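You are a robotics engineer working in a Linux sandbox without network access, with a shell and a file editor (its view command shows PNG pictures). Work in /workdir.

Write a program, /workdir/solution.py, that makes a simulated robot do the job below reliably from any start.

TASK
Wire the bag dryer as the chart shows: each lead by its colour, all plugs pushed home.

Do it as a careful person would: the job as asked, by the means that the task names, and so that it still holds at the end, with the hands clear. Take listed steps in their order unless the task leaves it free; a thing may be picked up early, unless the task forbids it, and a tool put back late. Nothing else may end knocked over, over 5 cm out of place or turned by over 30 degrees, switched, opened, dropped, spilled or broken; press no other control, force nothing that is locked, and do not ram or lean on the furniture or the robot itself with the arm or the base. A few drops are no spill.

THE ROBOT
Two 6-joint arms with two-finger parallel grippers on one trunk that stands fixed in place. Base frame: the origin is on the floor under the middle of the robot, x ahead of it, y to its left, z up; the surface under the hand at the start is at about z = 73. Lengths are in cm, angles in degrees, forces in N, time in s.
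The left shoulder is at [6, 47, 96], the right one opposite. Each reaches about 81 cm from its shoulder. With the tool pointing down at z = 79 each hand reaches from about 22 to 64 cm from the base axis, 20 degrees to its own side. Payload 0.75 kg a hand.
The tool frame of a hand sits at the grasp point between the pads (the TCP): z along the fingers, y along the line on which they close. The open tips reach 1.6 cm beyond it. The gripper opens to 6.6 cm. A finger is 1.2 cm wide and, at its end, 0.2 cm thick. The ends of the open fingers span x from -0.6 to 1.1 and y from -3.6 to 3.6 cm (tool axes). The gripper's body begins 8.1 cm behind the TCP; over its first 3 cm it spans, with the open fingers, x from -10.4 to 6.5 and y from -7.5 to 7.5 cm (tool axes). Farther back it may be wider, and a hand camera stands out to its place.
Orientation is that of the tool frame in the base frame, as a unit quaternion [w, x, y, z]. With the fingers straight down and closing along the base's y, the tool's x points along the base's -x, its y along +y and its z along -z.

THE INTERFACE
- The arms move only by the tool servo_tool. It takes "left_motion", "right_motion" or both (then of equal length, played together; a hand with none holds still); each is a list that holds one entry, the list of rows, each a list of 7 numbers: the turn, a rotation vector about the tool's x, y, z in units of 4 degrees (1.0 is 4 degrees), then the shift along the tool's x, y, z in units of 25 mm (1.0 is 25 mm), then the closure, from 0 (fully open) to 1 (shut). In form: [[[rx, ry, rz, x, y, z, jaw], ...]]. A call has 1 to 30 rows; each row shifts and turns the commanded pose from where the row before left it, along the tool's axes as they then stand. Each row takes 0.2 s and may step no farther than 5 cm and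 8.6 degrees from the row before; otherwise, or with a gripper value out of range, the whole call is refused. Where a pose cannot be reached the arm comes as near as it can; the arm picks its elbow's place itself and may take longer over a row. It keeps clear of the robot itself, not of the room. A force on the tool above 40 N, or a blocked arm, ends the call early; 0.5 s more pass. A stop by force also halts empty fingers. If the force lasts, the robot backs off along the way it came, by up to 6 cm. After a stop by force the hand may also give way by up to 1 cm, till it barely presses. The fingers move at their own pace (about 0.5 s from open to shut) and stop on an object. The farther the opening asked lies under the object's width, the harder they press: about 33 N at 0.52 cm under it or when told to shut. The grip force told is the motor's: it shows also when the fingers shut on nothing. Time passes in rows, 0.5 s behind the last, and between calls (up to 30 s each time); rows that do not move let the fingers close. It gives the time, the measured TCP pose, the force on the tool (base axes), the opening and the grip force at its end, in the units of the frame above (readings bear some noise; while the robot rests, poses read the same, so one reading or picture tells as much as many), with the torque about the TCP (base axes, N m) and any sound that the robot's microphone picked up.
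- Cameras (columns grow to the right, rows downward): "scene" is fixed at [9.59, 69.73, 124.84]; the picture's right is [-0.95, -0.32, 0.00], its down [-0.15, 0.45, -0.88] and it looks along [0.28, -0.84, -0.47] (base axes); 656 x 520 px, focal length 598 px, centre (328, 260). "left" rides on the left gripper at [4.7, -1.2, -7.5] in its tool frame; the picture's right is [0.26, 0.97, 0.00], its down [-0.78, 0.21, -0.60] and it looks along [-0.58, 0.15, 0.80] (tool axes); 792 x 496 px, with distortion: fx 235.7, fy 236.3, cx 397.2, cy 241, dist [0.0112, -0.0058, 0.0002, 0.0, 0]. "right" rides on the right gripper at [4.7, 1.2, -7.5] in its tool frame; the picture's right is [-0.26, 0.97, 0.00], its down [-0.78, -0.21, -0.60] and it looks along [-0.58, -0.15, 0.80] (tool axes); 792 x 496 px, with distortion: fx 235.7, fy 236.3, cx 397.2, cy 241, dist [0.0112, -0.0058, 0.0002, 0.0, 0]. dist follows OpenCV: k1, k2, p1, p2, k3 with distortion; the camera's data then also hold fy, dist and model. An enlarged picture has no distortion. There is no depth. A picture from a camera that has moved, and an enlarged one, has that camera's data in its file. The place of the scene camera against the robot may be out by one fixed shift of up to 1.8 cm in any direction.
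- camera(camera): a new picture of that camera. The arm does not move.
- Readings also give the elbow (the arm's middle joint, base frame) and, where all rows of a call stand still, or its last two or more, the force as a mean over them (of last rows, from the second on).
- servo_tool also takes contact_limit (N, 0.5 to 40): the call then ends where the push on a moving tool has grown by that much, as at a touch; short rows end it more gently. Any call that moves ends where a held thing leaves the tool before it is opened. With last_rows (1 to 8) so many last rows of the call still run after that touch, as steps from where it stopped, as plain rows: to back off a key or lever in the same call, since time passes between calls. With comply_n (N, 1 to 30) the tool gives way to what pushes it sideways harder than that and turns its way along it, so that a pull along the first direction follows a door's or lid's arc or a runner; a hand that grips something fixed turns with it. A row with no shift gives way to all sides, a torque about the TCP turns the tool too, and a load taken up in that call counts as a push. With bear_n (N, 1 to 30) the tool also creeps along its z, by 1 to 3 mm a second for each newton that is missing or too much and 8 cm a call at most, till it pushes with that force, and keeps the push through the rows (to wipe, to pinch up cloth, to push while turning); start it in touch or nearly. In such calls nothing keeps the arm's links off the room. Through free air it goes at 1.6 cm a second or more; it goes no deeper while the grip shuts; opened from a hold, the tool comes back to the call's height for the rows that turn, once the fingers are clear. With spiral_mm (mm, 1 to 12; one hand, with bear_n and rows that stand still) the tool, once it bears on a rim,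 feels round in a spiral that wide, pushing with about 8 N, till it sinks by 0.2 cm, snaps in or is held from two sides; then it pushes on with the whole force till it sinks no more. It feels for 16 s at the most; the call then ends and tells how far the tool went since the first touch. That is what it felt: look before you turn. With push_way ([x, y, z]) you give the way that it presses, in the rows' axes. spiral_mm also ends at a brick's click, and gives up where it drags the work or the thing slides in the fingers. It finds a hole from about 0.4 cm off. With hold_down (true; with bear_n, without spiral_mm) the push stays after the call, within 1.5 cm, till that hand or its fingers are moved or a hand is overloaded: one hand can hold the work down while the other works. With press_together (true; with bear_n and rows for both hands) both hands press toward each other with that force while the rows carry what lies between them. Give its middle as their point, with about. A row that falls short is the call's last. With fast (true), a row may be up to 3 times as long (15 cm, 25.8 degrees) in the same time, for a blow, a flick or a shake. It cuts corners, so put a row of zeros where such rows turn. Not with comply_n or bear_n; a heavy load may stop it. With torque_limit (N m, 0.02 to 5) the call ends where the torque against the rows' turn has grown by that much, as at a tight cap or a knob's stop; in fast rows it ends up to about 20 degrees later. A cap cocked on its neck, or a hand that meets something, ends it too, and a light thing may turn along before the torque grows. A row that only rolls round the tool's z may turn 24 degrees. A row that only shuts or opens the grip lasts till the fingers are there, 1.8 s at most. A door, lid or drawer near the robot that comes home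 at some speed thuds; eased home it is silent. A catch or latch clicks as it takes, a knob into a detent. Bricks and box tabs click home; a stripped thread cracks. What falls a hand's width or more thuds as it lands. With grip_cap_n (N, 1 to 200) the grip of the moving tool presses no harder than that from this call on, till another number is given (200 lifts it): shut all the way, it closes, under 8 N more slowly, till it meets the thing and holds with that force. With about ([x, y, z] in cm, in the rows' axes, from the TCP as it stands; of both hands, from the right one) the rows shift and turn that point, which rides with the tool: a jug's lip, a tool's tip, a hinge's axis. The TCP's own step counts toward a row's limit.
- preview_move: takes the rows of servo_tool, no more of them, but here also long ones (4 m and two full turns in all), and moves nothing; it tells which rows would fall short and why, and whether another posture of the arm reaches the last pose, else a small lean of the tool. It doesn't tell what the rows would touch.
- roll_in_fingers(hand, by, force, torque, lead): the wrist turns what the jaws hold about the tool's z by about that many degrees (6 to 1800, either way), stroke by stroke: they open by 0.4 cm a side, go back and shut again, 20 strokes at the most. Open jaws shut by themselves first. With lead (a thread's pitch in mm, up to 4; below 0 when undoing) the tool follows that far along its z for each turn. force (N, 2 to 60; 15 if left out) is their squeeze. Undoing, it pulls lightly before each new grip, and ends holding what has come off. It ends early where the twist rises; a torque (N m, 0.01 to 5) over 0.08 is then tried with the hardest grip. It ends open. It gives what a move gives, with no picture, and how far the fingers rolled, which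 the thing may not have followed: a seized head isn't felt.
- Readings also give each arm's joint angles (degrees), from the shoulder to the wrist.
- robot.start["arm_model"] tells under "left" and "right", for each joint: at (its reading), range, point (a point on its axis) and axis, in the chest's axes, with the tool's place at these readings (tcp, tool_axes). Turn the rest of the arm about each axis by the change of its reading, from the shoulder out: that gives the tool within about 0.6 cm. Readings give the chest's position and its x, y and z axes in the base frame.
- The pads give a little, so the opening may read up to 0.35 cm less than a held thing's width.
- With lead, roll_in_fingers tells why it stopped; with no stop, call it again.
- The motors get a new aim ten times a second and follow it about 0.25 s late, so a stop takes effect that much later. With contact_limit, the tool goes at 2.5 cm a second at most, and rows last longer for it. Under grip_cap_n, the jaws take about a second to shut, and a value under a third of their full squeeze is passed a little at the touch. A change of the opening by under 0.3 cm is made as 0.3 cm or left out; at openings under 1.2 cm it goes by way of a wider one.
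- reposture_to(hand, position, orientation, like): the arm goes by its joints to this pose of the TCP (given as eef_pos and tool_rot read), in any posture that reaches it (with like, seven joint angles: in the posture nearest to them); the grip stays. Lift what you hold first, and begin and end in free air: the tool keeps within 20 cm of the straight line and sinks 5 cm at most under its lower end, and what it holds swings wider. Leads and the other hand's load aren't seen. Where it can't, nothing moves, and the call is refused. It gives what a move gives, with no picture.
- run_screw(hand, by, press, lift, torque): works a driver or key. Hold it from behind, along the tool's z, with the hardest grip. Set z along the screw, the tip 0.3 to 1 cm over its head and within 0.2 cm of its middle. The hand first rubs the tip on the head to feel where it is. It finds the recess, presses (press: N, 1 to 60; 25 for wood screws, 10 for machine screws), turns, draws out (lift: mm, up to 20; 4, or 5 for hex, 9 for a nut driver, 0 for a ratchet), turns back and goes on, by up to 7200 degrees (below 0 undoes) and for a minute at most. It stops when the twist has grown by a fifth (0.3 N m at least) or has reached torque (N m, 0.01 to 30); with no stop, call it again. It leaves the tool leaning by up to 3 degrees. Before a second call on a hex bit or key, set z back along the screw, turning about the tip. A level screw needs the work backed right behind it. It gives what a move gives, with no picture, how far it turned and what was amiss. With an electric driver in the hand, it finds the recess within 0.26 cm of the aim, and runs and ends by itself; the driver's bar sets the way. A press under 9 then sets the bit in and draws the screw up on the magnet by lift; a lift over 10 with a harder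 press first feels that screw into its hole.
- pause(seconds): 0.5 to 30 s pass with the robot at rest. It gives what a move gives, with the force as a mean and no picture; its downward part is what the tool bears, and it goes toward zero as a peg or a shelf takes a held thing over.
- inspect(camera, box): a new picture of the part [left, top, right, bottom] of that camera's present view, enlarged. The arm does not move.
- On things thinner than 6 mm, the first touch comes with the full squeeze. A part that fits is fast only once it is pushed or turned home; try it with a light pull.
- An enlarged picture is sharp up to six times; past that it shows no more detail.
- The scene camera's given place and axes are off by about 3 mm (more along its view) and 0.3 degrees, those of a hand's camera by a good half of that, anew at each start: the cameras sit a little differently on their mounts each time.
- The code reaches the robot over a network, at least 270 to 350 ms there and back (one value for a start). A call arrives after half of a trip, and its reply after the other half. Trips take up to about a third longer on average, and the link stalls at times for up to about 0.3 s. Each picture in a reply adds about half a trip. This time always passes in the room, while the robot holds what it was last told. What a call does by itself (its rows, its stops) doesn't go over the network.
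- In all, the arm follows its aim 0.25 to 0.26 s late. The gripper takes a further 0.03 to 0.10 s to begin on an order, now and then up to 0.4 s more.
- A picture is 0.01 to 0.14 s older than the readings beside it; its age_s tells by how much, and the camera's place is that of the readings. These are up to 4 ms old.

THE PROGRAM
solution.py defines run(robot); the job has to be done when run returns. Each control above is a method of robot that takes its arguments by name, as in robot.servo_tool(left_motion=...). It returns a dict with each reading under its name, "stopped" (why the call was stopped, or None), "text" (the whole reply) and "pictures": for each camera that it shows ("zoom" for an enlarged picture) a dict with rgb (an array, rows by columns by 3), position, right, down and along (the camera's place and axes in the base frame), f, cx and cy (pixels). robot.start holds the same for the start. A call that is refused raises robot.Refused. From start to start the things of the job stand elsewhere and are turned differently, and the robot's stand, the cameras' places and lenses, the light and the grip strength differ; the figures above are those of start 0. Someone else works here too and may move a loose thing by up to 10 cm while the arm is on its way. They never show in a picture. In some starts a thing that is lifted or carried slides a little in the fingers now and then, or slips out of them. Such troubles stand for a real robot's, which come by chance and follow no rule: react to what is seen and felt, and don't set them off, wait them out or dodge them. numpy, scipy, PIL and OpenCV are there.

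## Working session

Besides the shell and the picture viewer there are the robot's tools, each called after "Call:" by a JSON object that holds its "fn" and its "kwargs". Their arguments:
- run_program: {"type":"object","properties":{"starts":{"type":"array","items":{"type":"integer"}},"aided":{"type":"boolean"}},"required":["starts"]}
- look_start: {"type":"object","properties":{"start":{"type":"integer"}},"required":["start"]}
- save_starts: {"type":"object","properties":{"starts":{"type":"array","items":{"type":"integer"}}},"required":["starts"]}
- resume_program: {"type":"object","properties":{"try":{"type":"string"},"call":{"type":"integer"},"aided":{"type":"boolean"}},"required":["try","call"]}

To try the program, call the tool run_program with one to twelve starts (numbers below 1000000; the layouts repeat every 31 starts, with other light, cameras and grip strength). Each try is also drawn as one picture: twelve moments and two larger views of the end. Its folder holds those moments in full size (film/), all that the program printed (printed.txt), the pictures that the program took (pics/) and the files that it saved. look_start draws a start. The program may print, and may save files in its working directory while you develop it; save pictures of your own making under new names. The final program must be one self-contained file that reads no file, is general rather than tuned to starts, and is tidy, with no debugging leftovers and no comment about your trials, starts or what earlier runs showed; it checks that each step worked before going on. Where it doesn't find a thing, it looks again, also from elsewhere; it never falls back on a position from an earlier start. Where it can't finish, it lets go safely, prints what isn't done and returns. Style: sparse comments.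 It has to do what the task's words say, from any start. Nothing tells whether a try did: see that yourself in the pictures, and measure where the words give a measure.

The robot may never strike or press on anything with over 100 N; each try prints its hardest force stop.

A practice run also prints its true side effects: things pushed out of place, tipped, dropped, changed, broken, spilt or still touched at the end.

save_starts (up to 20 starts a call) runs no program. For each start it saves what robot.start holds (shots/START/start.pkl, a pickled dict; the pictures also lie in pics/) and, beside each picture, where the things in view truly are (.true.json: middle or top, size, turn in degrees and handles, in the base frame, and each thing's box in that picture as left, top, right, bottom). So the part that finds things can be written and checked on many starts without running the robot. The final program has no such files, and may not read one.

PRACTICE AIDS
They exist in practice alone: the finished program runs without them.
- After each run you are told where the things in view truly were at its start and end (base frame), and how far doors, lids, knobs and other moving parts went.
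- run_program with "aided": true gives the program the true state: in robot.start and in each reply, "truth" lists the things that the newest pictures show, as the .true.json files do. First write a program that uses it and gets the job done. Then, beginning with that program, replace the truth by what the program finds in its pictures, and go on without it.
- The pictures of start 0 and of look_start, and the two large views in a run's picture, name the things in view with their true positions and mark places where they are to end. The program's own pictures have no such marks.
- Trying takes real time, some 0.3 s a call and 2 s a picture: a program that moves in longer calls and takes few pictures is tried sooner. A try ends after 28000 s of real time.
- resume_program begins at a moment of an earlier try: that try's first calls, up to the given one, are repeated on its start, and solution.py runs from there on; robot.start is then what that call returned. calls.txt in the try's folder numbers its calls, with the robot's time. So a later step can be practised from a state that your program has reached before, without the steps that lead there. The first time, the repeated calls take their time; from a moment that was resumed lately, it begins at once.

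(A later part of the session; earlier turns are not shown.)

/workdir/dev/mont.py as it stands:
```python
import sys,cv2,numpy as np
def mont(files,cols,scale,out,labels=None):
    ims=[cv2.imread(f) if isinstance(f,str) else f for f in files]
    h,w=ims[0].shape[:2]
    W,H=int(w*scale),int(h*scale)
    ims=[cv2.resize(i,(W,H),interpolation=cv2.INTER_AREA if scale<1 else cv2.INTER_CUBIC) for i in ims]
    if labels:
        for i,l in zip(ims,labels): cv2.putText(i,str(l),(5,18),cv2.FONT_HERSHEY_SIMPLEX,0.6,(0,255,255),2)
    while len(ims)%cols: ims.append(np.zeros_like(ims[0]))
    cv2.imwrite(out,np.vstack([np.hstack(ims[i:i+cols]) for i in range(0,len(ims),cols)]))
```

```bash
cd /workdir; python3 -c "
import json,pickle,numpy as np
for i in range(31):
    T={}
    for c in ['scene','left','right']:
        for t in json.load(open(f'shots/{i}/pics/000_{c}.true.json'))['things']:
            T[(t['name'],tuple(t['centre']))]=t
    s=pickle.load(open(f'shots/{i}/start.pkl','rb'))
    out=[]
    for k,t in sorted(T.items()):
        if 'plug' in k[0]: out.append(f\"{k[0][0]}({t['centre'][0]:.0f},{t['centre'][1]:.0f},{t['yaw']+90:.0f})\"+('' if abs(t['centre'][2]-73.6)<.15 else '!z%.1f'%t['centre'][2]))
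    ch=[t for k,t in T.items() if 'chart' in k[0]]
    print(i,' '.join(out),'|',(ch[0]['centre'][:2],ch[0]['yaw']) if ch else None, set(k[0] for k in T if 'plug' not in k[0] and 'lead' not in k[0] and 'chart' not in k[0]) or '', s['arm_model']['left']['point'][1][:2],s['chest position'][2])
"
python3 -c "
import pickle,numpy as np
for i in range(0,31,2):
    s=pickle.load(open(f'shots/{i}/start.pkl','rb'))
    p=s['pictures']
    print(i,p['scene']['position'],p['scene']['f'],p['scene']['rgb'].shape,p['left']['f'],p['left']['rgb'].shape,p['left']['cx'],p['left']['cy'],p['left']['dist'],s['left_eef_pos'],s['right_eef_pos'])
"
```

```text
0 b(38,-4,2) b(38,-31,2) r(36,28,0) r(36,2,0) w(37,21,4) w(38,6,4) y(39,-24,-12) y(42,-9,-12) | ([70.4, -0.6], -88.0)  [6.0, 47.0] 96.01
1 b(34,-5,7) b(37,-32,7) r(39,4,-3) r(40,31,-1) w(34,25,17) w(37,9,17) y(34,-24,-14) y(37,-9,-14) | None  [6.0, 47.0] 96.01
2 b(36,-10,22) b(46,-35,22) r(41,27,2) r(41,-0,2) w(41,4,-4) w(42,20,-4) y(39,-5,18) y(43,-20,17) | None  [6.0, 47.0] 96.0
3 b(43,-22,-2) b(44,5,-2) r(31,2,-16) r(39,28,-16) w(34,8,-3) w(35,23,-4) y(31,-7,19) y(36,-21,19) | None  [6.0, 47.0] 96.01
4 b(38,9,10) b(42,-18,10) r(39,40,8) r(42,14,7) w(34,19,-4) w(40,32,-12) y(37,-13,-20) y(42,2,-20) | ([71.9, 10.0], -90.0)  [6.0, 47.0] 96.01
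5 b(33,6,17) b(41,-20,16) r(34,29,17) r(42,3,17) w(34,25,9) w(36,10,9) y(39,-27,-1) y(40,-12,-1) | None  [6.0, 47.0] 96.0
6 b(44,-39,-5) b(46,-12,-5) r(39,18,8) r(43,-8,8) w(43,-3,-7) w(45,12,-7) y(42,-35,-13) y(46,-20,-13) | ([76.3, -16.3], -89.0)  [6.0, 47.0] 96.01
7 b(38,-31,-11) b(43,-5,-11) r(34,29,3) r(36,2,3) w(34,22,18) w(39,7,18) y(39,-24,-11) y(42,-9,-11) | ([70.3, 0.8], -85.0)  [6.0, 47.0] 95.99
8 b(36,-29,-15) b(43,-4,-16) r(36,1,-5) r(39,28,-5) w(34,6,-5) w(35,21,-6) y(30,-10,29) y(39,-23,29) | ([69.9, 0.2], -86.0)  [6.0, 47.0] 95.99
9 b(41,-38,-5) b(43,-11,-8) r(38,-3,-5) r(41,24,-5) w(30,3,-13) w(34,17,-15) y(36,-13,1) y(38,-27,9) | None  [6.0, 47.0] 96.01
10 b(37,-42,-11) b(42,-15,-11) r(31,-8,-18) r(39,18,-18) w(40,10,11) w(43,-5,11) y(36,-20,3) y(37,-36,3) | ([71.9, -10.0], -90.0)  [6.0, 47.0] 96.0
11 b(41,-33,-6) b(43,-6,-4) r(33,4,-16) r(40,30,-16) w(35,11,-24) w(41,25,-24) y(33,-10,23) y(41,-23,23) | None  [6.0, 47.0] 96.0
12 b(43,2,0) b(43,-25,0) r(37,10,-16) r(45,36,-17) w(42,30,5) w(44,14,5) y(44,-5,1) y(44,-20,1) | None  [6.0, 47.0] 95.98
13 b(34,-24,-5) b(36,3,-5) r(35,36,9) r(39,10,9) w(41,32,3) w(42,16,3) y(38,-5,18) y(43,-19,18) | None  [6.0, 47.0] 95.97
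14 b(41,-26,-3) b(43,1,-3) r(38,38,4) r(40,11,4) w(32,15,-1) w(32,31,-1) y(32,4,19) y(37,-11,19) | ([70.9, 9.7], -89.0)  [6.0, 47.0] 95.99
15 b(40,-1,3) b(41,-28,3) r(35,7,-4) r(37,34,-4) w(39,11,-10) w(41,26,-10) y(32,4,0) y(32,-12,0) | ([71.3, 5.1], -89.0)  [6.0, 47.0] 96.01
16 b(34,-30,-9) b(38,-3,-9) r(37,30,14) r(44,4,14) w(35,16,7) w(37,1,7) y(31,-24,-15) y(35,-9,-15) | None  [6.0, 47.0] 95.99
17 b(32,-29,-25) b(43,-4,-25) r(39,31,4) r(41,4,2) w(33,24,10) w(35,9,13) y(35,-8,14) y(39,-23,14) | ([71.6, 1.1], -91.0)  [6.0, 47.0] 96.0
18 b(35,-29,-1) b(35,-2,-1) r(40,30,4) r(41,3,4) w(40,11,-14) w(43,26,-14) y(31,-24,-38) y(40,-11,-38) | None  [6.0, 47.0] 95.99
19 b(35,-31,-13) b(41,-5,-13) r(34,-4,-10) r(39,23,-10) w(37,17,11) w(40,2,11) y(37,-26,-23) y(44,-12,-23) | ([70.6, -4.8], -88.0)  [6.0, 47.0] 96.0
20 b(37,-35,0) b(43,-8,-11) r(37,1,-9) r(41,28,-7) w(32,21,17) w(36,7,16) y(31,-9,27) y(38,-23,26) | ([71.5, 0.4], -90.0)  [6.0, 47.0] 95.99
21 b(39,-21,-2) b(39,6,3) r(33,38,6) r(36,11,6) w(33,29,31) w(41,16,31) y(34,-16,-15) y(38,-1,-16) | ([70.0, 10.5], -85.0)  [6.0, 47.0] 95.99
22 b(37,-30,-13) b(44,-4,-10) r(36,10,-4) r(38,36,-4) w(36,14,-8) w(39,29,-8) y(39,-10,-9) y(39,6,-8) | ([71.6, 5.7], -90.0)  [6.0, 47.0] 96.0
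23 b(36,-28,-5) b(38,-2,-4) r(31,29,20) r(40,4,20) w(35,8,-15) w(38,23,-15) y(34,-8,24) y(40,-22,24) | ([71.9, 0.0], -90.0)  [6.0, 47.0] 96.0
24 b(33,-4,11) b(38,-30,11) r(40,30,8) r(44,4,8) w(36,10,-37) w(46,22,-37) y(33,-10,22) y(38,-24,22) | ([71.6, -2.2], -90.0)  [6.0, 47.0] 96.0
25 b(36,-14,7) b(41,-41,9) r(35,-9,-11) r(40,17,-11) w(33,12,22) w(38,-2,22) y(30,-32,-18) y(36,-18,-21) | ([72.0, -10.4], -90.0)  [6.0, 47.0] 95.98
26 b(37,-23,-13) b(43,4,-15) r(39,34,10) r(43,8,16) w(41,14,-3) w(42,30,-4) y(46,-20,-1) y(46,-4,-1) | None  [6.0, 47.0] 95.98
27 b(44,0,5) b(46,-26,5) r(36,-1,-8) r(39,26,-7) w(40,19,-28) w(47,32,-28) y(40,-20,-18) y(45,-6,-18) | None  [6.0, 47.0] 96.01
28 b(37,-34,-10) b(42,-7,-10) r(44,27,5) r(47,-0,5) w(44,4,-9) w(46,19,-9) y(39,-25,-34) y(47,-12,-34) | None  [6.0, 47.0] 95.99
29 b(40,6,3) b(42,-21,3) r(40,36,3) r(42,10,3) w(30,20,7) w(32,5,7) y(32,-17,-22) y(38,-2,-22) | ([70.6, 3.7], -89.0)  [6.0, 47.0] 96.0
30 b(34,4,18) b(42,-22,18) r(41,32,1) r(42,6,1) w(38,26,18) w(43,11,19) y(44,-17,0) y(44,-2,0) | None  [6.0, 47.0] 96.01
0 [  9.59  69.73 124.84] 597.8 (520, 656, 3) 235.7 (496, 792, 3) 397.2 241.0 [ 0.0112 -0.0058  0.0002  0.      0.    ] [33.61, 10.72, 104.1] [33.05, -12.24, 98.37]
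2 [ -0.74 -11.96 203.42] 714.3 (520, 656, 3) 235.7 (496, 792, 3) 397.2 241.0 [ 0.0112 -0.0058  0.0002  0.      0.    ] [33.25, 11.76, 98.37] [37.56, -18.05, 100.53]
4 [ -8.88  -8.8  200.56] 714.3 (520, 656, 3) 235.7 (496, 792, 3) 397.2 241.0 [ 0.0112 -0.0058  0.0002  0.      0.    ] [37.05, 24.84, 104.68] [35.07, -3.68, 98.23]
6 [ 16.58  65.57 112.4 ] 621.3 (520, 656, 3) 235.7 (496, 792, 3) 397.2 241.0 [ 0.0112 -0.0058  0.0002  0.      0.    ] [34.45, 7.28, 100.57] [38.99, -31.17, 100.55]
8 [ 21.23  -9.75 172.8 ] 538.3 (520, 656, 3) 235.7 (496, 792, 3) 397.2 241.0 [ 0.0112 -0.0058  0.0002  0.      0.    ] [26.67, 11.25, 106.59] [33.36, -11.32, 98.4]
10 [  9.72 -13.08 170.16] 563.4 (520, 656, 3) 235.7 (496, 792, 3) 397.2 241.0 [ 0.0112 -0.0058  0.0002  0.      0.    ] [35.07, 2.89, 98.18] [34.8, -23.11, 107.29]
12 [ 15.19 -16.42 169.11] 580.4 (520, 656, 3) 235.7 (496, 792, 3) 397.2 241.0 [ 0.0112 -0.0058  0.0002  0.      0.    ] [37.23, 18.93, 102.43] [33.77, -10.0, 98.39]
14 [  8.49   5.8  172.39] 588.9 (520, 656, 3) 235.7 (496, 792, 3) 397.2 241.0 [ 0.0112 -0.0058  0.0002  0.      0.    ] [33.8, 24.55, 110.09] [34.82, -5.61, 102.51]
16 [ 12.81   3.35 172.3 ] 535.0 (520, 656, 3) 235.7 (496, 792, 3) 397.2 241.0 [ 0.0112 -0.0058  0.0002  0.      0.    ] [26.03, 12.58, 109.89] [26.81, -10.75, 108.34]
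18 [ 28.5  -83.36 107.5 ] 585.7 (520, 656, 3) 235.7 (496, 792, 3) 397.2 241.0 [ 0.0112 -0.0058  0.0002  0.      0.    ] [33.2, 11.83, 98.31] [31.76, -15.42, 104.95]
20 [ 24.19  63.82 137.43] 590.3 (520, 656, 3) 235.7 (496, 792, 3) 397.2 241.0 [ 0.0112 -0.0058  0.0002  0.      0.    ] [33.18, 11.94, 98.3] [32.0, -14.9, 103.48]
22 [ 10.4   68.97 138.07] 714.3 (520, 656, 3) 235.7 (496, 792, 3) 397.2 241.0 [ 0.0112 -0.0058  0.0002  0.      0.    ] [37.07, 26.96, 104.9] [34.47, -7.18, 98.3]
24 [-13.74 -81.95 218.55] 714.3 (520, 656, 3) 235.7 (496, 792, 3) 397.2 241.0 [ 0.0112 -0.0058  0.0002  0.      0.    ] [32.77, 13.11, 98.33] [27.44, -8.97, 106.58]
26 [  8.4    7.13 169.06] 575.2 (520, 656, 3) 235.7 (496, 792, 3) 397.2 241.0 [ 0.0112 -0.0058  0.0002  0.      0.    ] [29.83, 18.92, 108.84] [33.56, -10.61, 100.67]
28 [ 24.98 -79.73 123.92] 599.7 (520, 656, 3) 235.7 (496, 792, 3) 397.2 241.0 [ 0.0112 -0.0058  0.0002  0.      0.    ] [33.67, 10.62, 104.42] [31.84, -15.2, 104.36]
30 [  7.9   -9.46 204.22] 714.3 (520, 656, 3) 235.7 (496, 792, 3) 397.2 241.0 [ 0.0112 -0.0058  0.0002  0.      0.    ] [34.49, 23.64, 107.04] [27.98, -6.8, 104.87]
```

View /workdir/dev/m2.png

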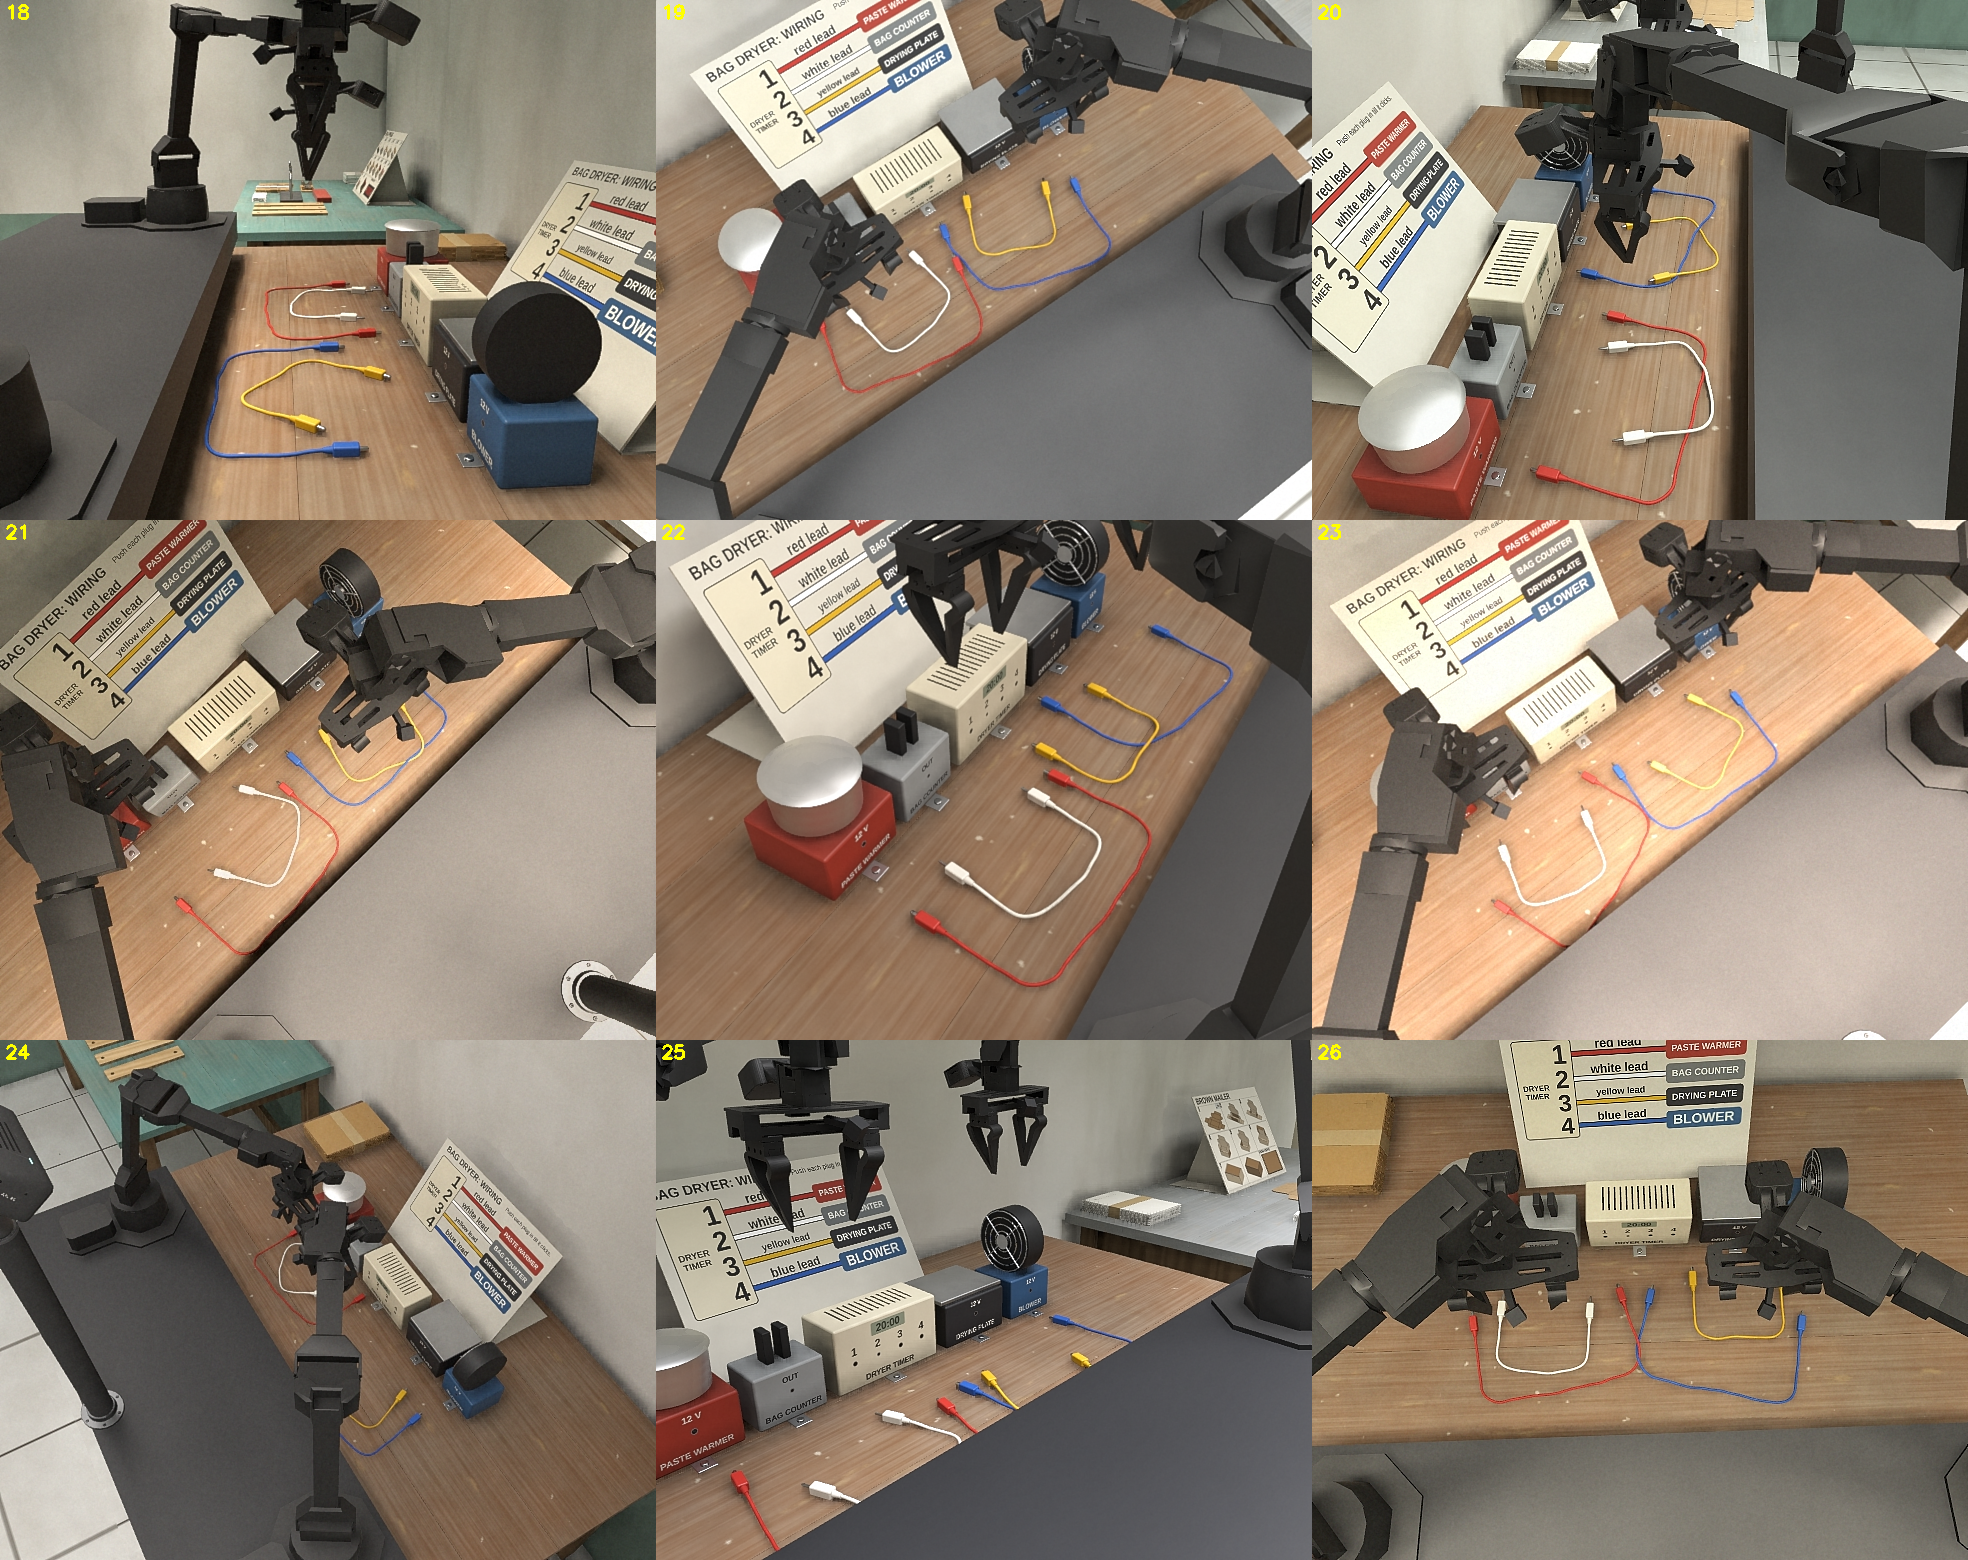

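```bash
cd /workdir; cat > dev/base0.py <<'E'
import numpy as np, cv2, pickle, os, time
from scipy.spatial.transform import Rotation as Rot
np.set_printoptions(precision=2, suppress=True, linewidth=160)
DOWN = np.diag([-1.0, 1.0, -1.0])
def ori(yaw=0, pitch=0, roll=0):
    return Rot.from_euler('ZYX', [yaw, -pitch, roll], degrees=True).as_matrix() @ DOWN
def quat(q): return Rot.from_quat([q[1], q[2], q[3], q[0]]).as_matrix()
class Rig:
    def __init__(s, robot):
        s.r = robot; s.last = robot.start; s.jaw = {'left': 0., 'right': 0.}; s.log = []
    def pose(s, h): return np.array(s.last[h + '_eef_pos']), quat(s.last[h + '_tool_rot'])
    def rows(s, p0, R0, p1, R1, jaw, step=3.0, turn=6.0, n=1):
        w = Rot.from_matrix(R0.T @ R1).as_rotvec()
        n = max(n, int(np.ceil(np.linalg.norm(p1 - p0) / step)), int(np.ceil(np.degrees(np.linalg.norm(w)) / turn)))
        out = []
        for i in range(n):
            R = R0 @ Rot.from_rotvec(w * i / n).as_matrix()
            out.append([*(np.degrees(w) / n / 4), *(R.T @ (p1 - p0) / n / 2.5), jaw])
        return [[float(x) for x in r] for r in out]
    def call(s, name, **kw):
        r = getattr(s.r, name)(**kw)
        s.log.append((name, kw, r))
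        if 'left_eef_pos' in r: s.last = r
        return r
    def go(s, h, p, R, **kw):
        p0, R0 = s.pose(h)
        r = s.call('servo_tool', **{h + '_motion': [s.rows(p0, R0, np.array(p, float), R, s.jaw[h])]}, **kw)
        p1, R1 = s.pose(h)
        print(h, 'go', np.array(p, float), 'err', p1 - p, np.degrees(Rot.from_matrix(R1 @ R.T).as_rotvec()), 'F', r[h + '_force'], r['stopped'], list(r.get('pictures', {})), 't', r['t'])
        return r
    def save(s):
        pickle.dump((s.r.start, s.log), open('log.pkl', 'wb'))
E
cat dev/base0.py > solution.py; cat >> solution.py <<'E'
def run(robot):
    g = Rig(robot)
    print(os.getcwd(), os.listdir('.'))
    print(robot.start.get('truth'))
    try:
        r = g.go('right', [30, -30, 100], ori(0, 0))
        print(r['text']); print(r.keys())
        for k in range(2):
            r = g.call('servo_tool', right_motion=[[[0,0,0,0,0,0,0]]]); print(g.pose('right')[0])
        g.go('left', [36, 5, 90], ori(0, 0))
        r = g.call('camera', camera='left'); print(r['text']); print(r.keys())
        g.go('left', [36, 5, 84], ori(0, 25))
        r = g.call('camera', camera='left')
        r = g.call('inspect', camera='left', box=[264, 100, 528, 298]); print(r['text']); print({k:(v if k!='rgb' else v.shape) for k,v in r['pictures']['zoom'].items()})
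        for y in (0, 14, 27):
            g.go('left', [42, y, 80], ori(0, 25))
            g.call('camera', camera='left')
            g.call('inspect', camera='left', box=[264, 100, 528, 298])
        g.call('camera', camera='scene')
        g.go('left', [36, 30, 95], ori(0, 0))
        for y in (-27, -14, 0):
            g.go('right', [42, y, 80], ori(0, 25))
            g.call('camera', camera='right')
            g.call('inspect', camera='right', box=[264, 100, 528, 298])
        g.go('right', [38, -4, 77], ori(0, 25))
        g.call('camera', camera='right')
        g.call('inspect', camera='right', box=[264, 60, 528, 258])
        g.call('camera', camera='scene')
        g.call('inspect', camera='scene', box=[200, 200, 400, 400])
    finally:
        g.save()
E
```

```text
(no output)
```

Call:
{"fn": "run_program", "kwargs": {"starts": [0], "aided": true}}

```text
start 0: the program ran to its end; ended at 33 s after 33 calls; force stops 0; side effects: none; picture: runs/003_start0/film.png
truly, at the start (base frame, cm): red lead middle [24.5, 15.0, 73.2]; red plug middle [36.0, 1.5, 73.6], turned -90.0 degrees; red plug middle [35.8, 28.5, 73.6], turned -90.0 degrees; white lead middle [28.7, 13.1, 73.3]; white plug middle [37.6, 5.9, 73.6], turned -86.0 degrees; white plug middle [36.6, 21.4, 73.6], turned -86.0 degrees; yellow lead middle [32.6, -15.2, 73.3]; yellow plug middle [42.4, -9.4, 73.6], turned -102.0 degrees; yellow plug middle [39.1, -24.5, 73.6], turned -102.0 degrees; blue lead middle [26.8, -17.8, 73.2]; blue plug middle [37.7, -4.0, 73.6], turned -88.0 degrees; blue plug middle [38.5, -31.0, 73.6], turned -88.0 degrees; wiring chart middle [70.4, -0.6, 86.3], turned -88.0 degrees
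truly, at the end (base frame, cm): red lead middle [24.5, 15.0, 73.2]; red plug middle [36.0, 1.5, 73.6], turned -90.0 degrees; red plug middle [35.8, 28.5, 73.6], turned -90.0 degrees; white lead middle [28.7, 13.1, 73.3]; white plug middle [37.6, 5.9, 73.6], turned -86.0 degrees; white plug middle [36.6, 21.4, 73.6], turned -86.0 degrees; yellow lead middle [32.6, -15.2, 73.3]; yellow plug middle [42.4, -9.4, 73.6], turned -102.0 degrees; yellow plug middle [39.1, -24.5, 73.6], turned -102.0 degrees; blue lead middle [26.8, -17.8, 73.2]; blue plug middle [37.7, -4.0, 73.6], turned -88.0 degrees; blue plug middle [38.5, -31.0, 73.6], turned -88.0 degrees; wiring chart middle [70.4, -0.6, 86.3], turned -88.0 degrees
force: [0.2, 1.0, -0.2]
left_wrist_torque: [-0.09, -0.03, -0.05]
left_grip_width: 6.59
left_grasp_force: 0.2
left_joint angles: [52.7, 20.3, 0.0, 65.8, 0.0, 94.9, 52.5]
left_elbow: [15.7, 34.31, 122.1]
right_eef_pos: [30.07, -29.76, 100.01]
right_tool_rot: [-0.003, 0.001, 1.0, 0.0]
right_force: [1.8, 0.8, 0.8]
right_wrist_torque: [-0.01, 0.04, -0.03]
right_grip_width: 6.59
right_grasp_force: 0.0
right_joint angles: [35.4, -10.4, 0.0, 113.1, 0.3, 77.6, 35.4]
right_elbow: [6.4, -46.68, 126.59]
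right joints allow a turn about the tool's z of: [140.0, -210.0]
chest position: [-0.01, -0.01, 96.01]
chest axes: [[1.0, 0.0, 0.0], [0.0, 1.0, 0.0], [0.0, 0.0, 1.0]]
dict_keys(['stopped', 'text', 't', 'left_eef_pos', 'left_tool_rot', 'left_force', 'left_wrist_torque', 'left_grip_width', 'left_grasp_force', 'left_joint angles', 'left_elbow', 'right_eef_pos', 'right_tool_rot', 'right_force', 'right_wrist_torque', 'right_grip_width', 'right_grasp_force', 'right_joint angles', 'right_elbow', "right joints allow a turn about the tool's z of", 'chest position', 'chest axes', 'truth', 'pictures'])
[ 29.97 -29.84  99.97]
[ 29.96 -29.85  99.97]
left go [36.  5. 90.] err [0.04 0.23 0.17] [ 0.34  0.23 -0.11] F [-2.7, 3.7, -0.6] None [] t 6.2
taken
dict_keys(['stopped', 'text', 'taken', 'truth', 'pictures'])
left go [36.  5. 84.] err [ 0.12 -0.23 -0.47] [-0.01  0.04  0.58] F [1.1, -2.1, -0.2] None [] t 8.6
2.53 times; it has an f, cx and cy of its own
{'position': array([28.65,  3.58, 88.26]), 'right': array([-0.24,  0.97, -0.11]), 'down': array([0.45, 0.21, 0.87]), 'along': array([ 0.86,  0.16, -0.48]), 'f': 595.9, 'cx': 398.9, 'cy': 354.5, 'age_s': 0.051, 'rgb': (498, 792, 3)}
left go [42.  0. 80.] err [-0.26 -0.03  0.66] [-0.09 -0.29 -0.14] F [-1.6, 3.9, 0.9] None [] t 11.0
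left go [42. 14. 80.] err [ 0.23 -0.12 -1.06] [ 0.39  0.51 -0.15] F [0.9, -2.4, -0.8] None [] t 13.8
left go [42. 27. 80.] err [-0.01 -0.22  0.35] [-0.66  0.18  0.32] F [1.4, -1.0, -1.4] None [] t 16.6
left go [36. 30. 95.] err [-0.4   0.25 -0.47] [ 0.23 -0.11 -0.46] F [-0.1, 0.2, -2.9] None [] t 20.1
right go [ 42. -27.  80.] err [-0.11 -0.28  0.43] [-0.01  0.18 -0.47] F [-2.1, -1.1, 0.9] None [] t 22.6
right go [ 42. -14.  80.] err [ 0.03  0.22 -0.22] [ 0.04 -0.41  0.36] F [-0.9, -2.5, 1.0] None [] t 25.4
right go [42.  0. 80.] err [ 0.12 -0.1  -0.06] [-0.3  -0.18  0.29] F [-2.3, -4.4, 0.2] None [] t 28.2
right go [38. -4. 77.] err [ 0.12 -0.22 -1.36] [-0.85  0.63 -0.42] F [1.1, 3.3, -2.5] None [] t 30.7
```

```bash
cd /workdir; ls runs/003_start0 runs/003_start0/pics; head -c 600 runs/003_start0/printed.txt; cat runs/003_start0/calls.txt | cut -c1-150 | head; python3 -c "
import sys,glob; sys.path.insert(0,'dev')
from mont import *
f=sorted(glob.glob('runs/003_start0/pics/*.png'))
f=[x for x in f if 'scene' not in x and '000' not in x]
print(len(f))
mont(f[:4],2,1.0,'dev/m0.png',[x[-14:] for x in f[:4]])
mont(f[4:10],2,1.0,'dev/m1.png',[x[-14:] for x in f[4:10]])
"
```

```text
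runs/003_start0:
calls.txt
film
film.png
log.pkl
pics
printed.txt
solution.py

runs/003_start0/pics:
000_left.json
000_left.png
000_right.json
000_right.png
000_scene.json
000_scene.png
006_left.json
006_left.png
008_left.json
008_left.png
009_zoom.json
009_zoom.png
011_left.json
011_left.png
013_zoom.json
013_zoom.png
015_left.json
015_left.png
016_zoom.json
016_zoom.png
019_left.json
019_left.png
020_zoom.json
020_zoom.png
021_scene.json
021_scene.png
024_right.json
024_right.png
025_zoom.json
025_zoom.png
028_right.json
028_right.png
029_zoom.json
029_zoom.png
031_right.json
031_right.png
033_zoom.json
033_zoom.png
035_right.json
035_right.png
036_zoom.json
036_zoom.png
037_scene.json
037_scene.png
038_zoom.json
038_zoom.png
/workdir/runs/003_start0 ['.link', 'solution.py', 'printed.txt', 'pics']
[{'name': 'red lead', 'centre': [24.5, 15.0, 73.2], 'corners': [[33.8, 1.5, 73.6], [33.6, 28.5, 73.6], [22.3, 27.5, 73.2], [22.7, 2.6, 73.2]], 'top_z': 73.6}, {'name': 'red plug', 'centre': [36.0, 1.5, 73.6], 'size': [1.3, 1.2, 4.8], 'yaw': -90.0, 'tilt': 90, 'foot_top_z': [73.0, 74.2]}, {'name': 'red plug', 'centre': [35.8, 28.5, 73.6], 'size': [1.3, 1.2, 4.8], 'yaw': -90.0, 'tilt': 90, 'foot_top_z': [73.0, 74.2]}, {'name': 'white lead', 'centre': [28.7, 13.1, 73.3], 'corners': [[35.2, 5.7, 73.6], [34.2, 21.2, 73.6], [261 2.1 s servo_tool
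2 3.1 s servo_tool
3 4.2 s servo_tool
4 6.2 s servo_tool
5 6.5 s camera
6 8.6 s servo_tool
7 8.9 s camera
8 9.4 s inspect
9 11.0 s servo_tool
10 11.3 s camera
18
```

View /workdir/dev/m0.png

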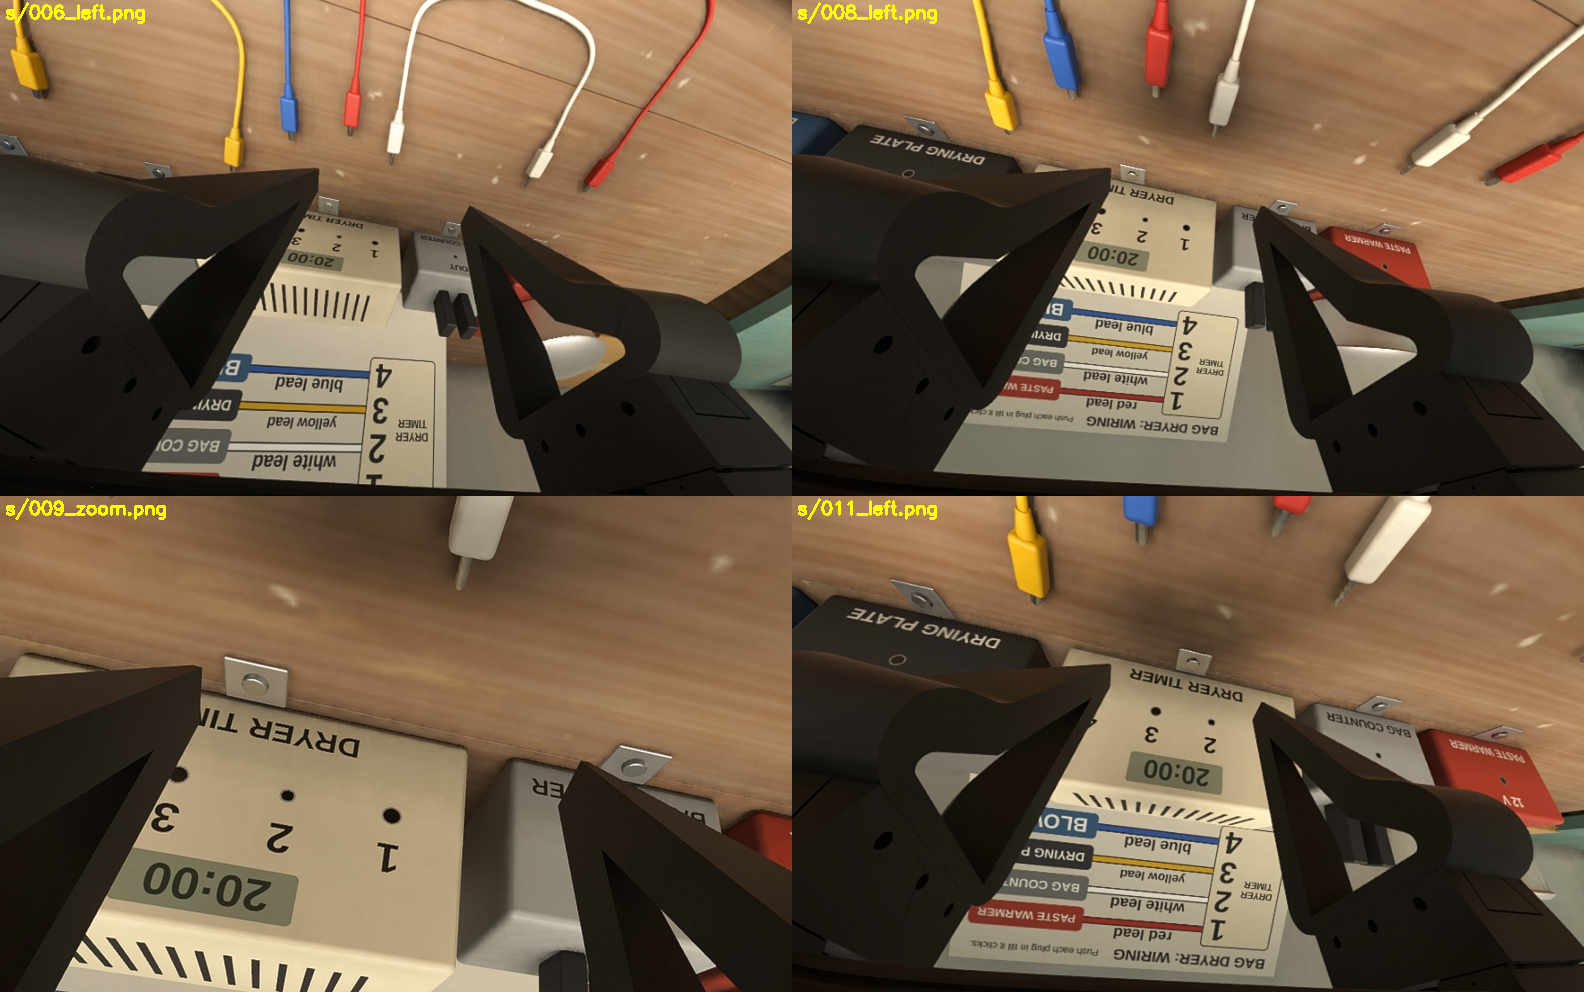

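```bash
cd /workdir; python3 -c "
import sys,glob; sys.path.insert(0,'dev')
from mont import *
f=['runs/003_start0/pics/'+x+'.png' for x in ['013_zoom','016_zoom','020_zoom','025_zoom','029_zoom','036_zoom']]
mont(f,2,1.0,'dev/m1.png',[x[-14:] for x in f])
"
```

```text
(no output)
```

View /workdir/dev/m1.png

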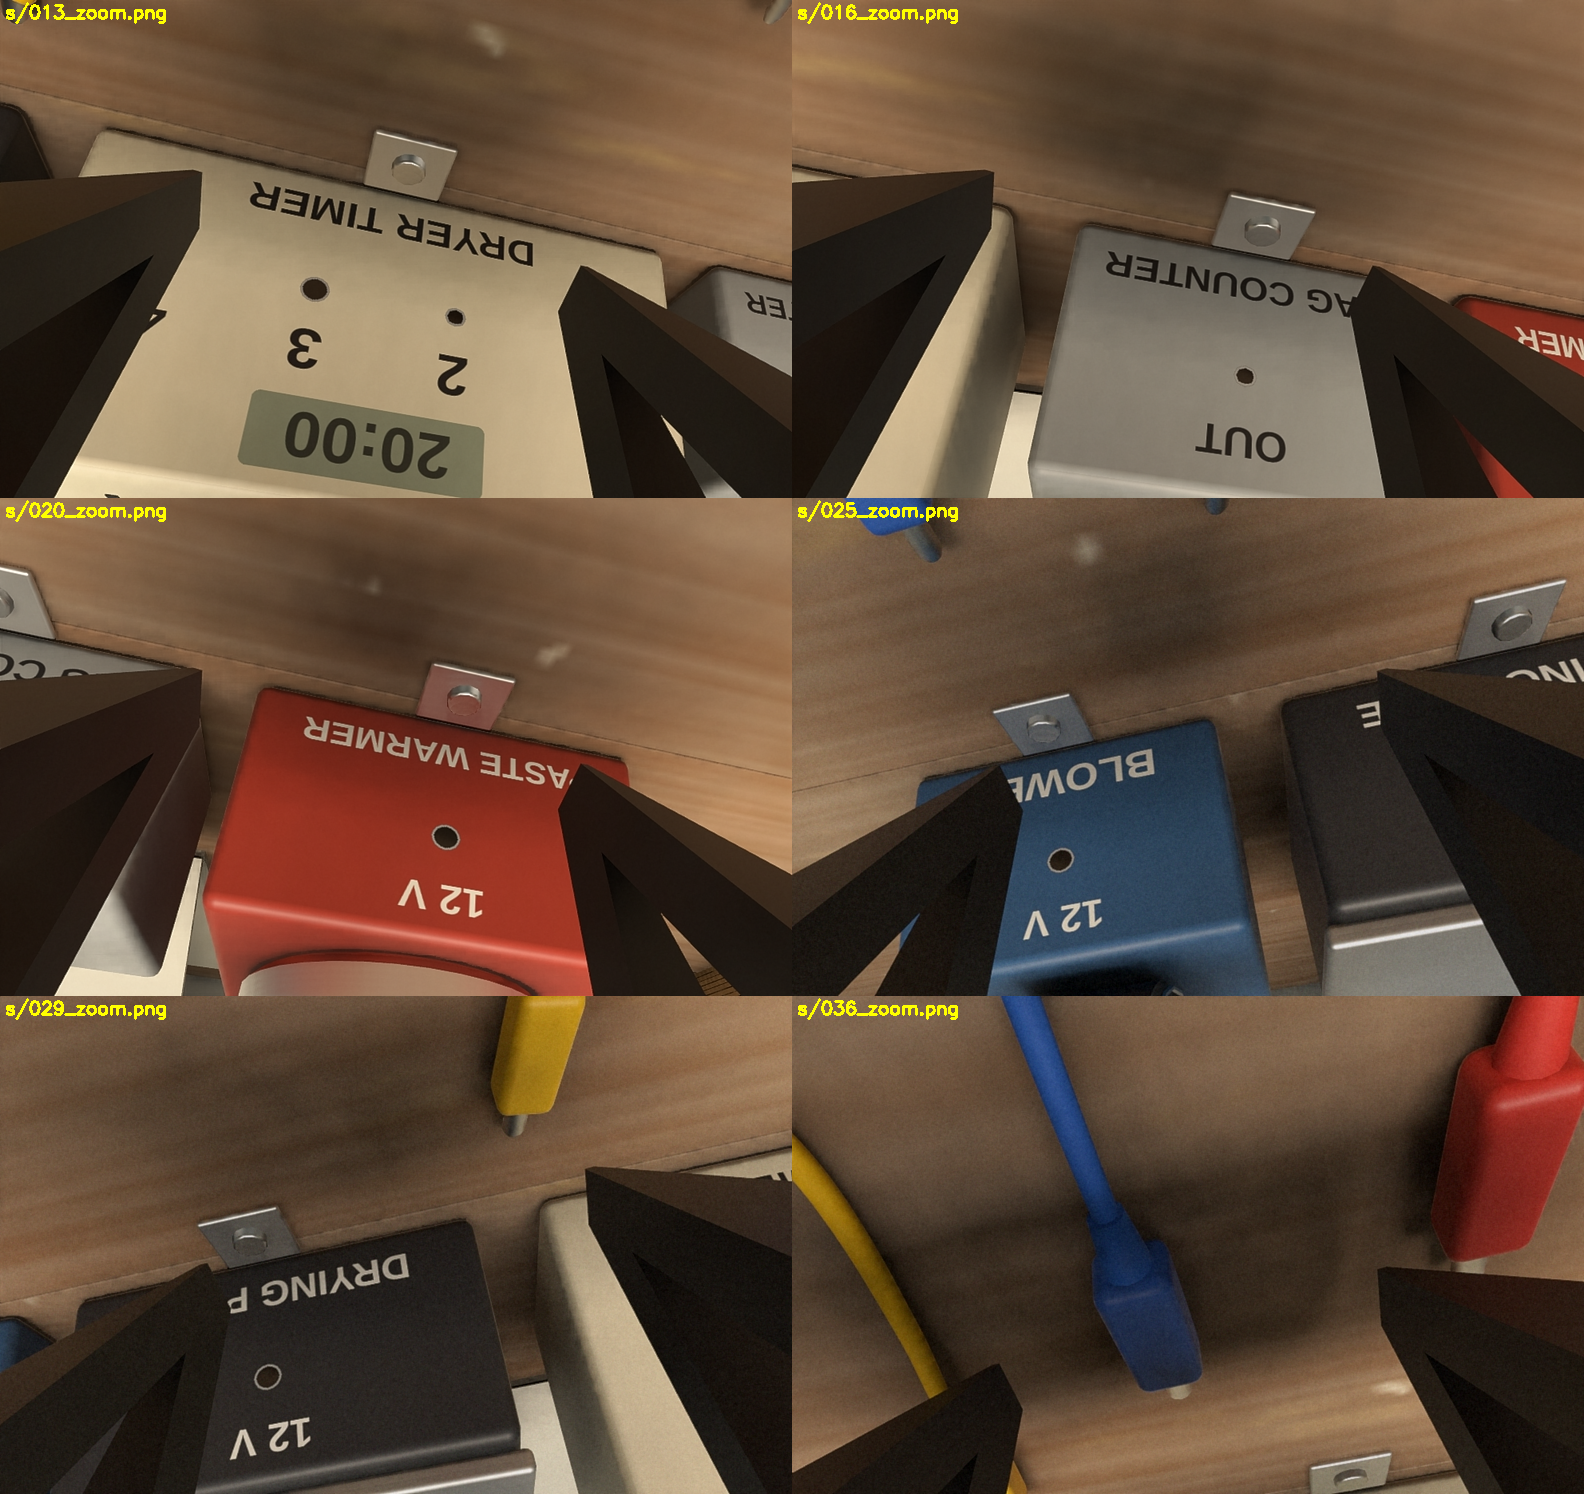

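View /workdir/runs/003_start0/film.png

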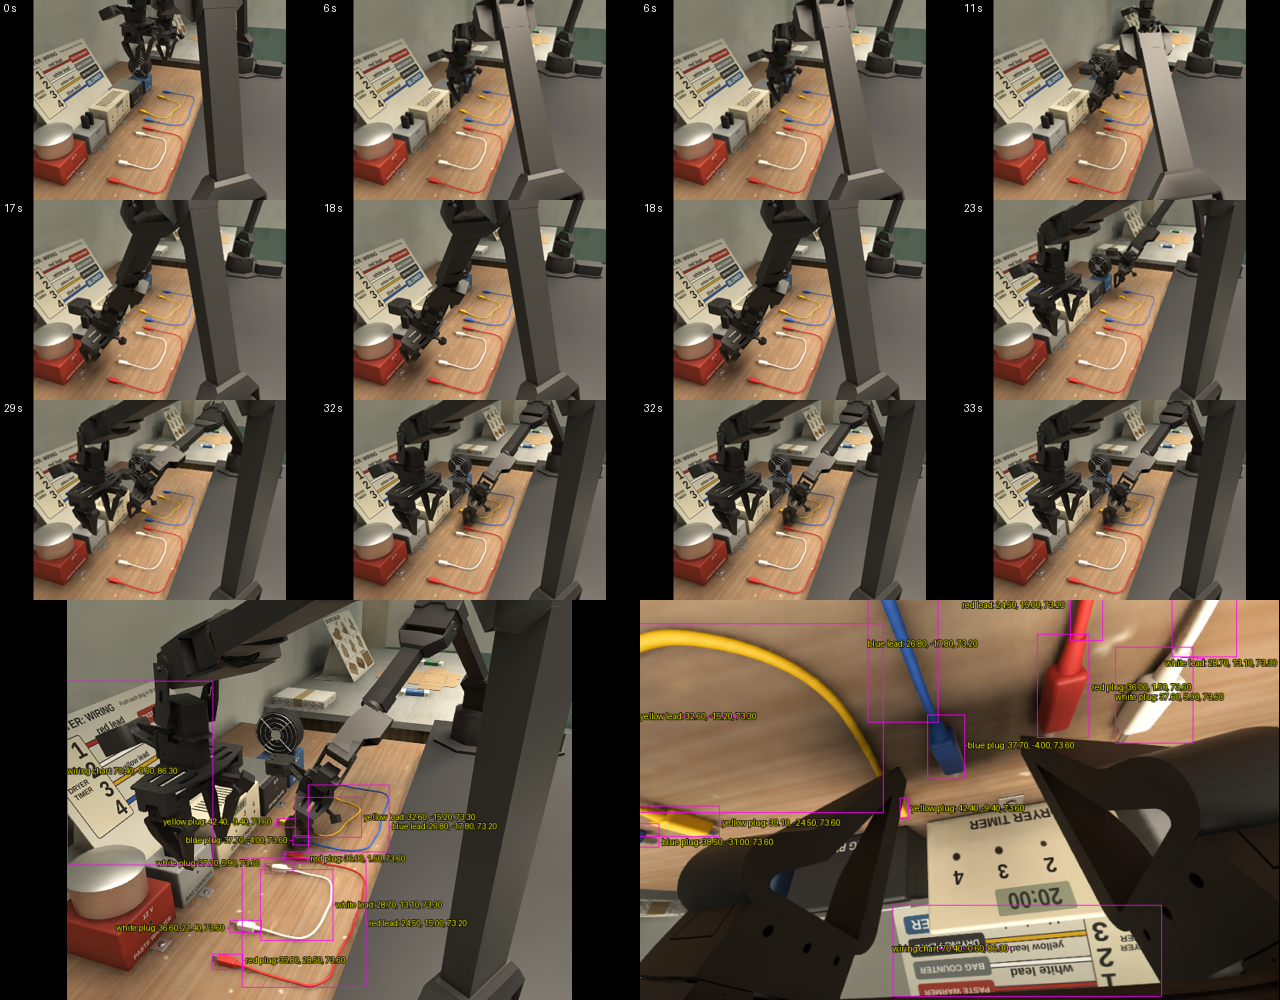

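```bash
cd /workdir; cat dev/base0.py > solution.py; cat >> solution.py <<'E'
def run(robot):
    g = Rig(robot)
    try:
        g.go('right', [30, -32, 100], ori(0, 0))
        for h, ys in (('left', (28, 15.5, 4, -2, -10)), ('right', (-27, -14.5, -4, 2))):
            sg = 1 if h == 'left' else -1
            g.go(h, [36, ys[0], 90], ori(0, 40))
            for y in ys:
                g.go(h, [41, y, 84], ori(-8*sg, 58))
                g.call('camera', camera=h)
                g.call('inspect', camera=h, box=[264, 20, 528, 186])
                g.go(h, [41, y, 81], ori(-8*sg, 40))
                g.call('camera', camera=h)
                g.call('inspect', camera=h, box=[264, 90, 528, 256])
            g.go(h, [34, 20*sg, 92], ori(0, 40))
            g.call('camera', camera=h)
            g.go(h, [30, 32*sg, 100], ori(0, 0))
        g.call('camera', camera='scene')
        g.call('inspect', camera='scene', box=[0, 300, 250, 500])
        g.call('inspect', camera='scene', box=[130, 130, 380, 350])
    finally:
        g.save()
E
```

```text
(no output)
```

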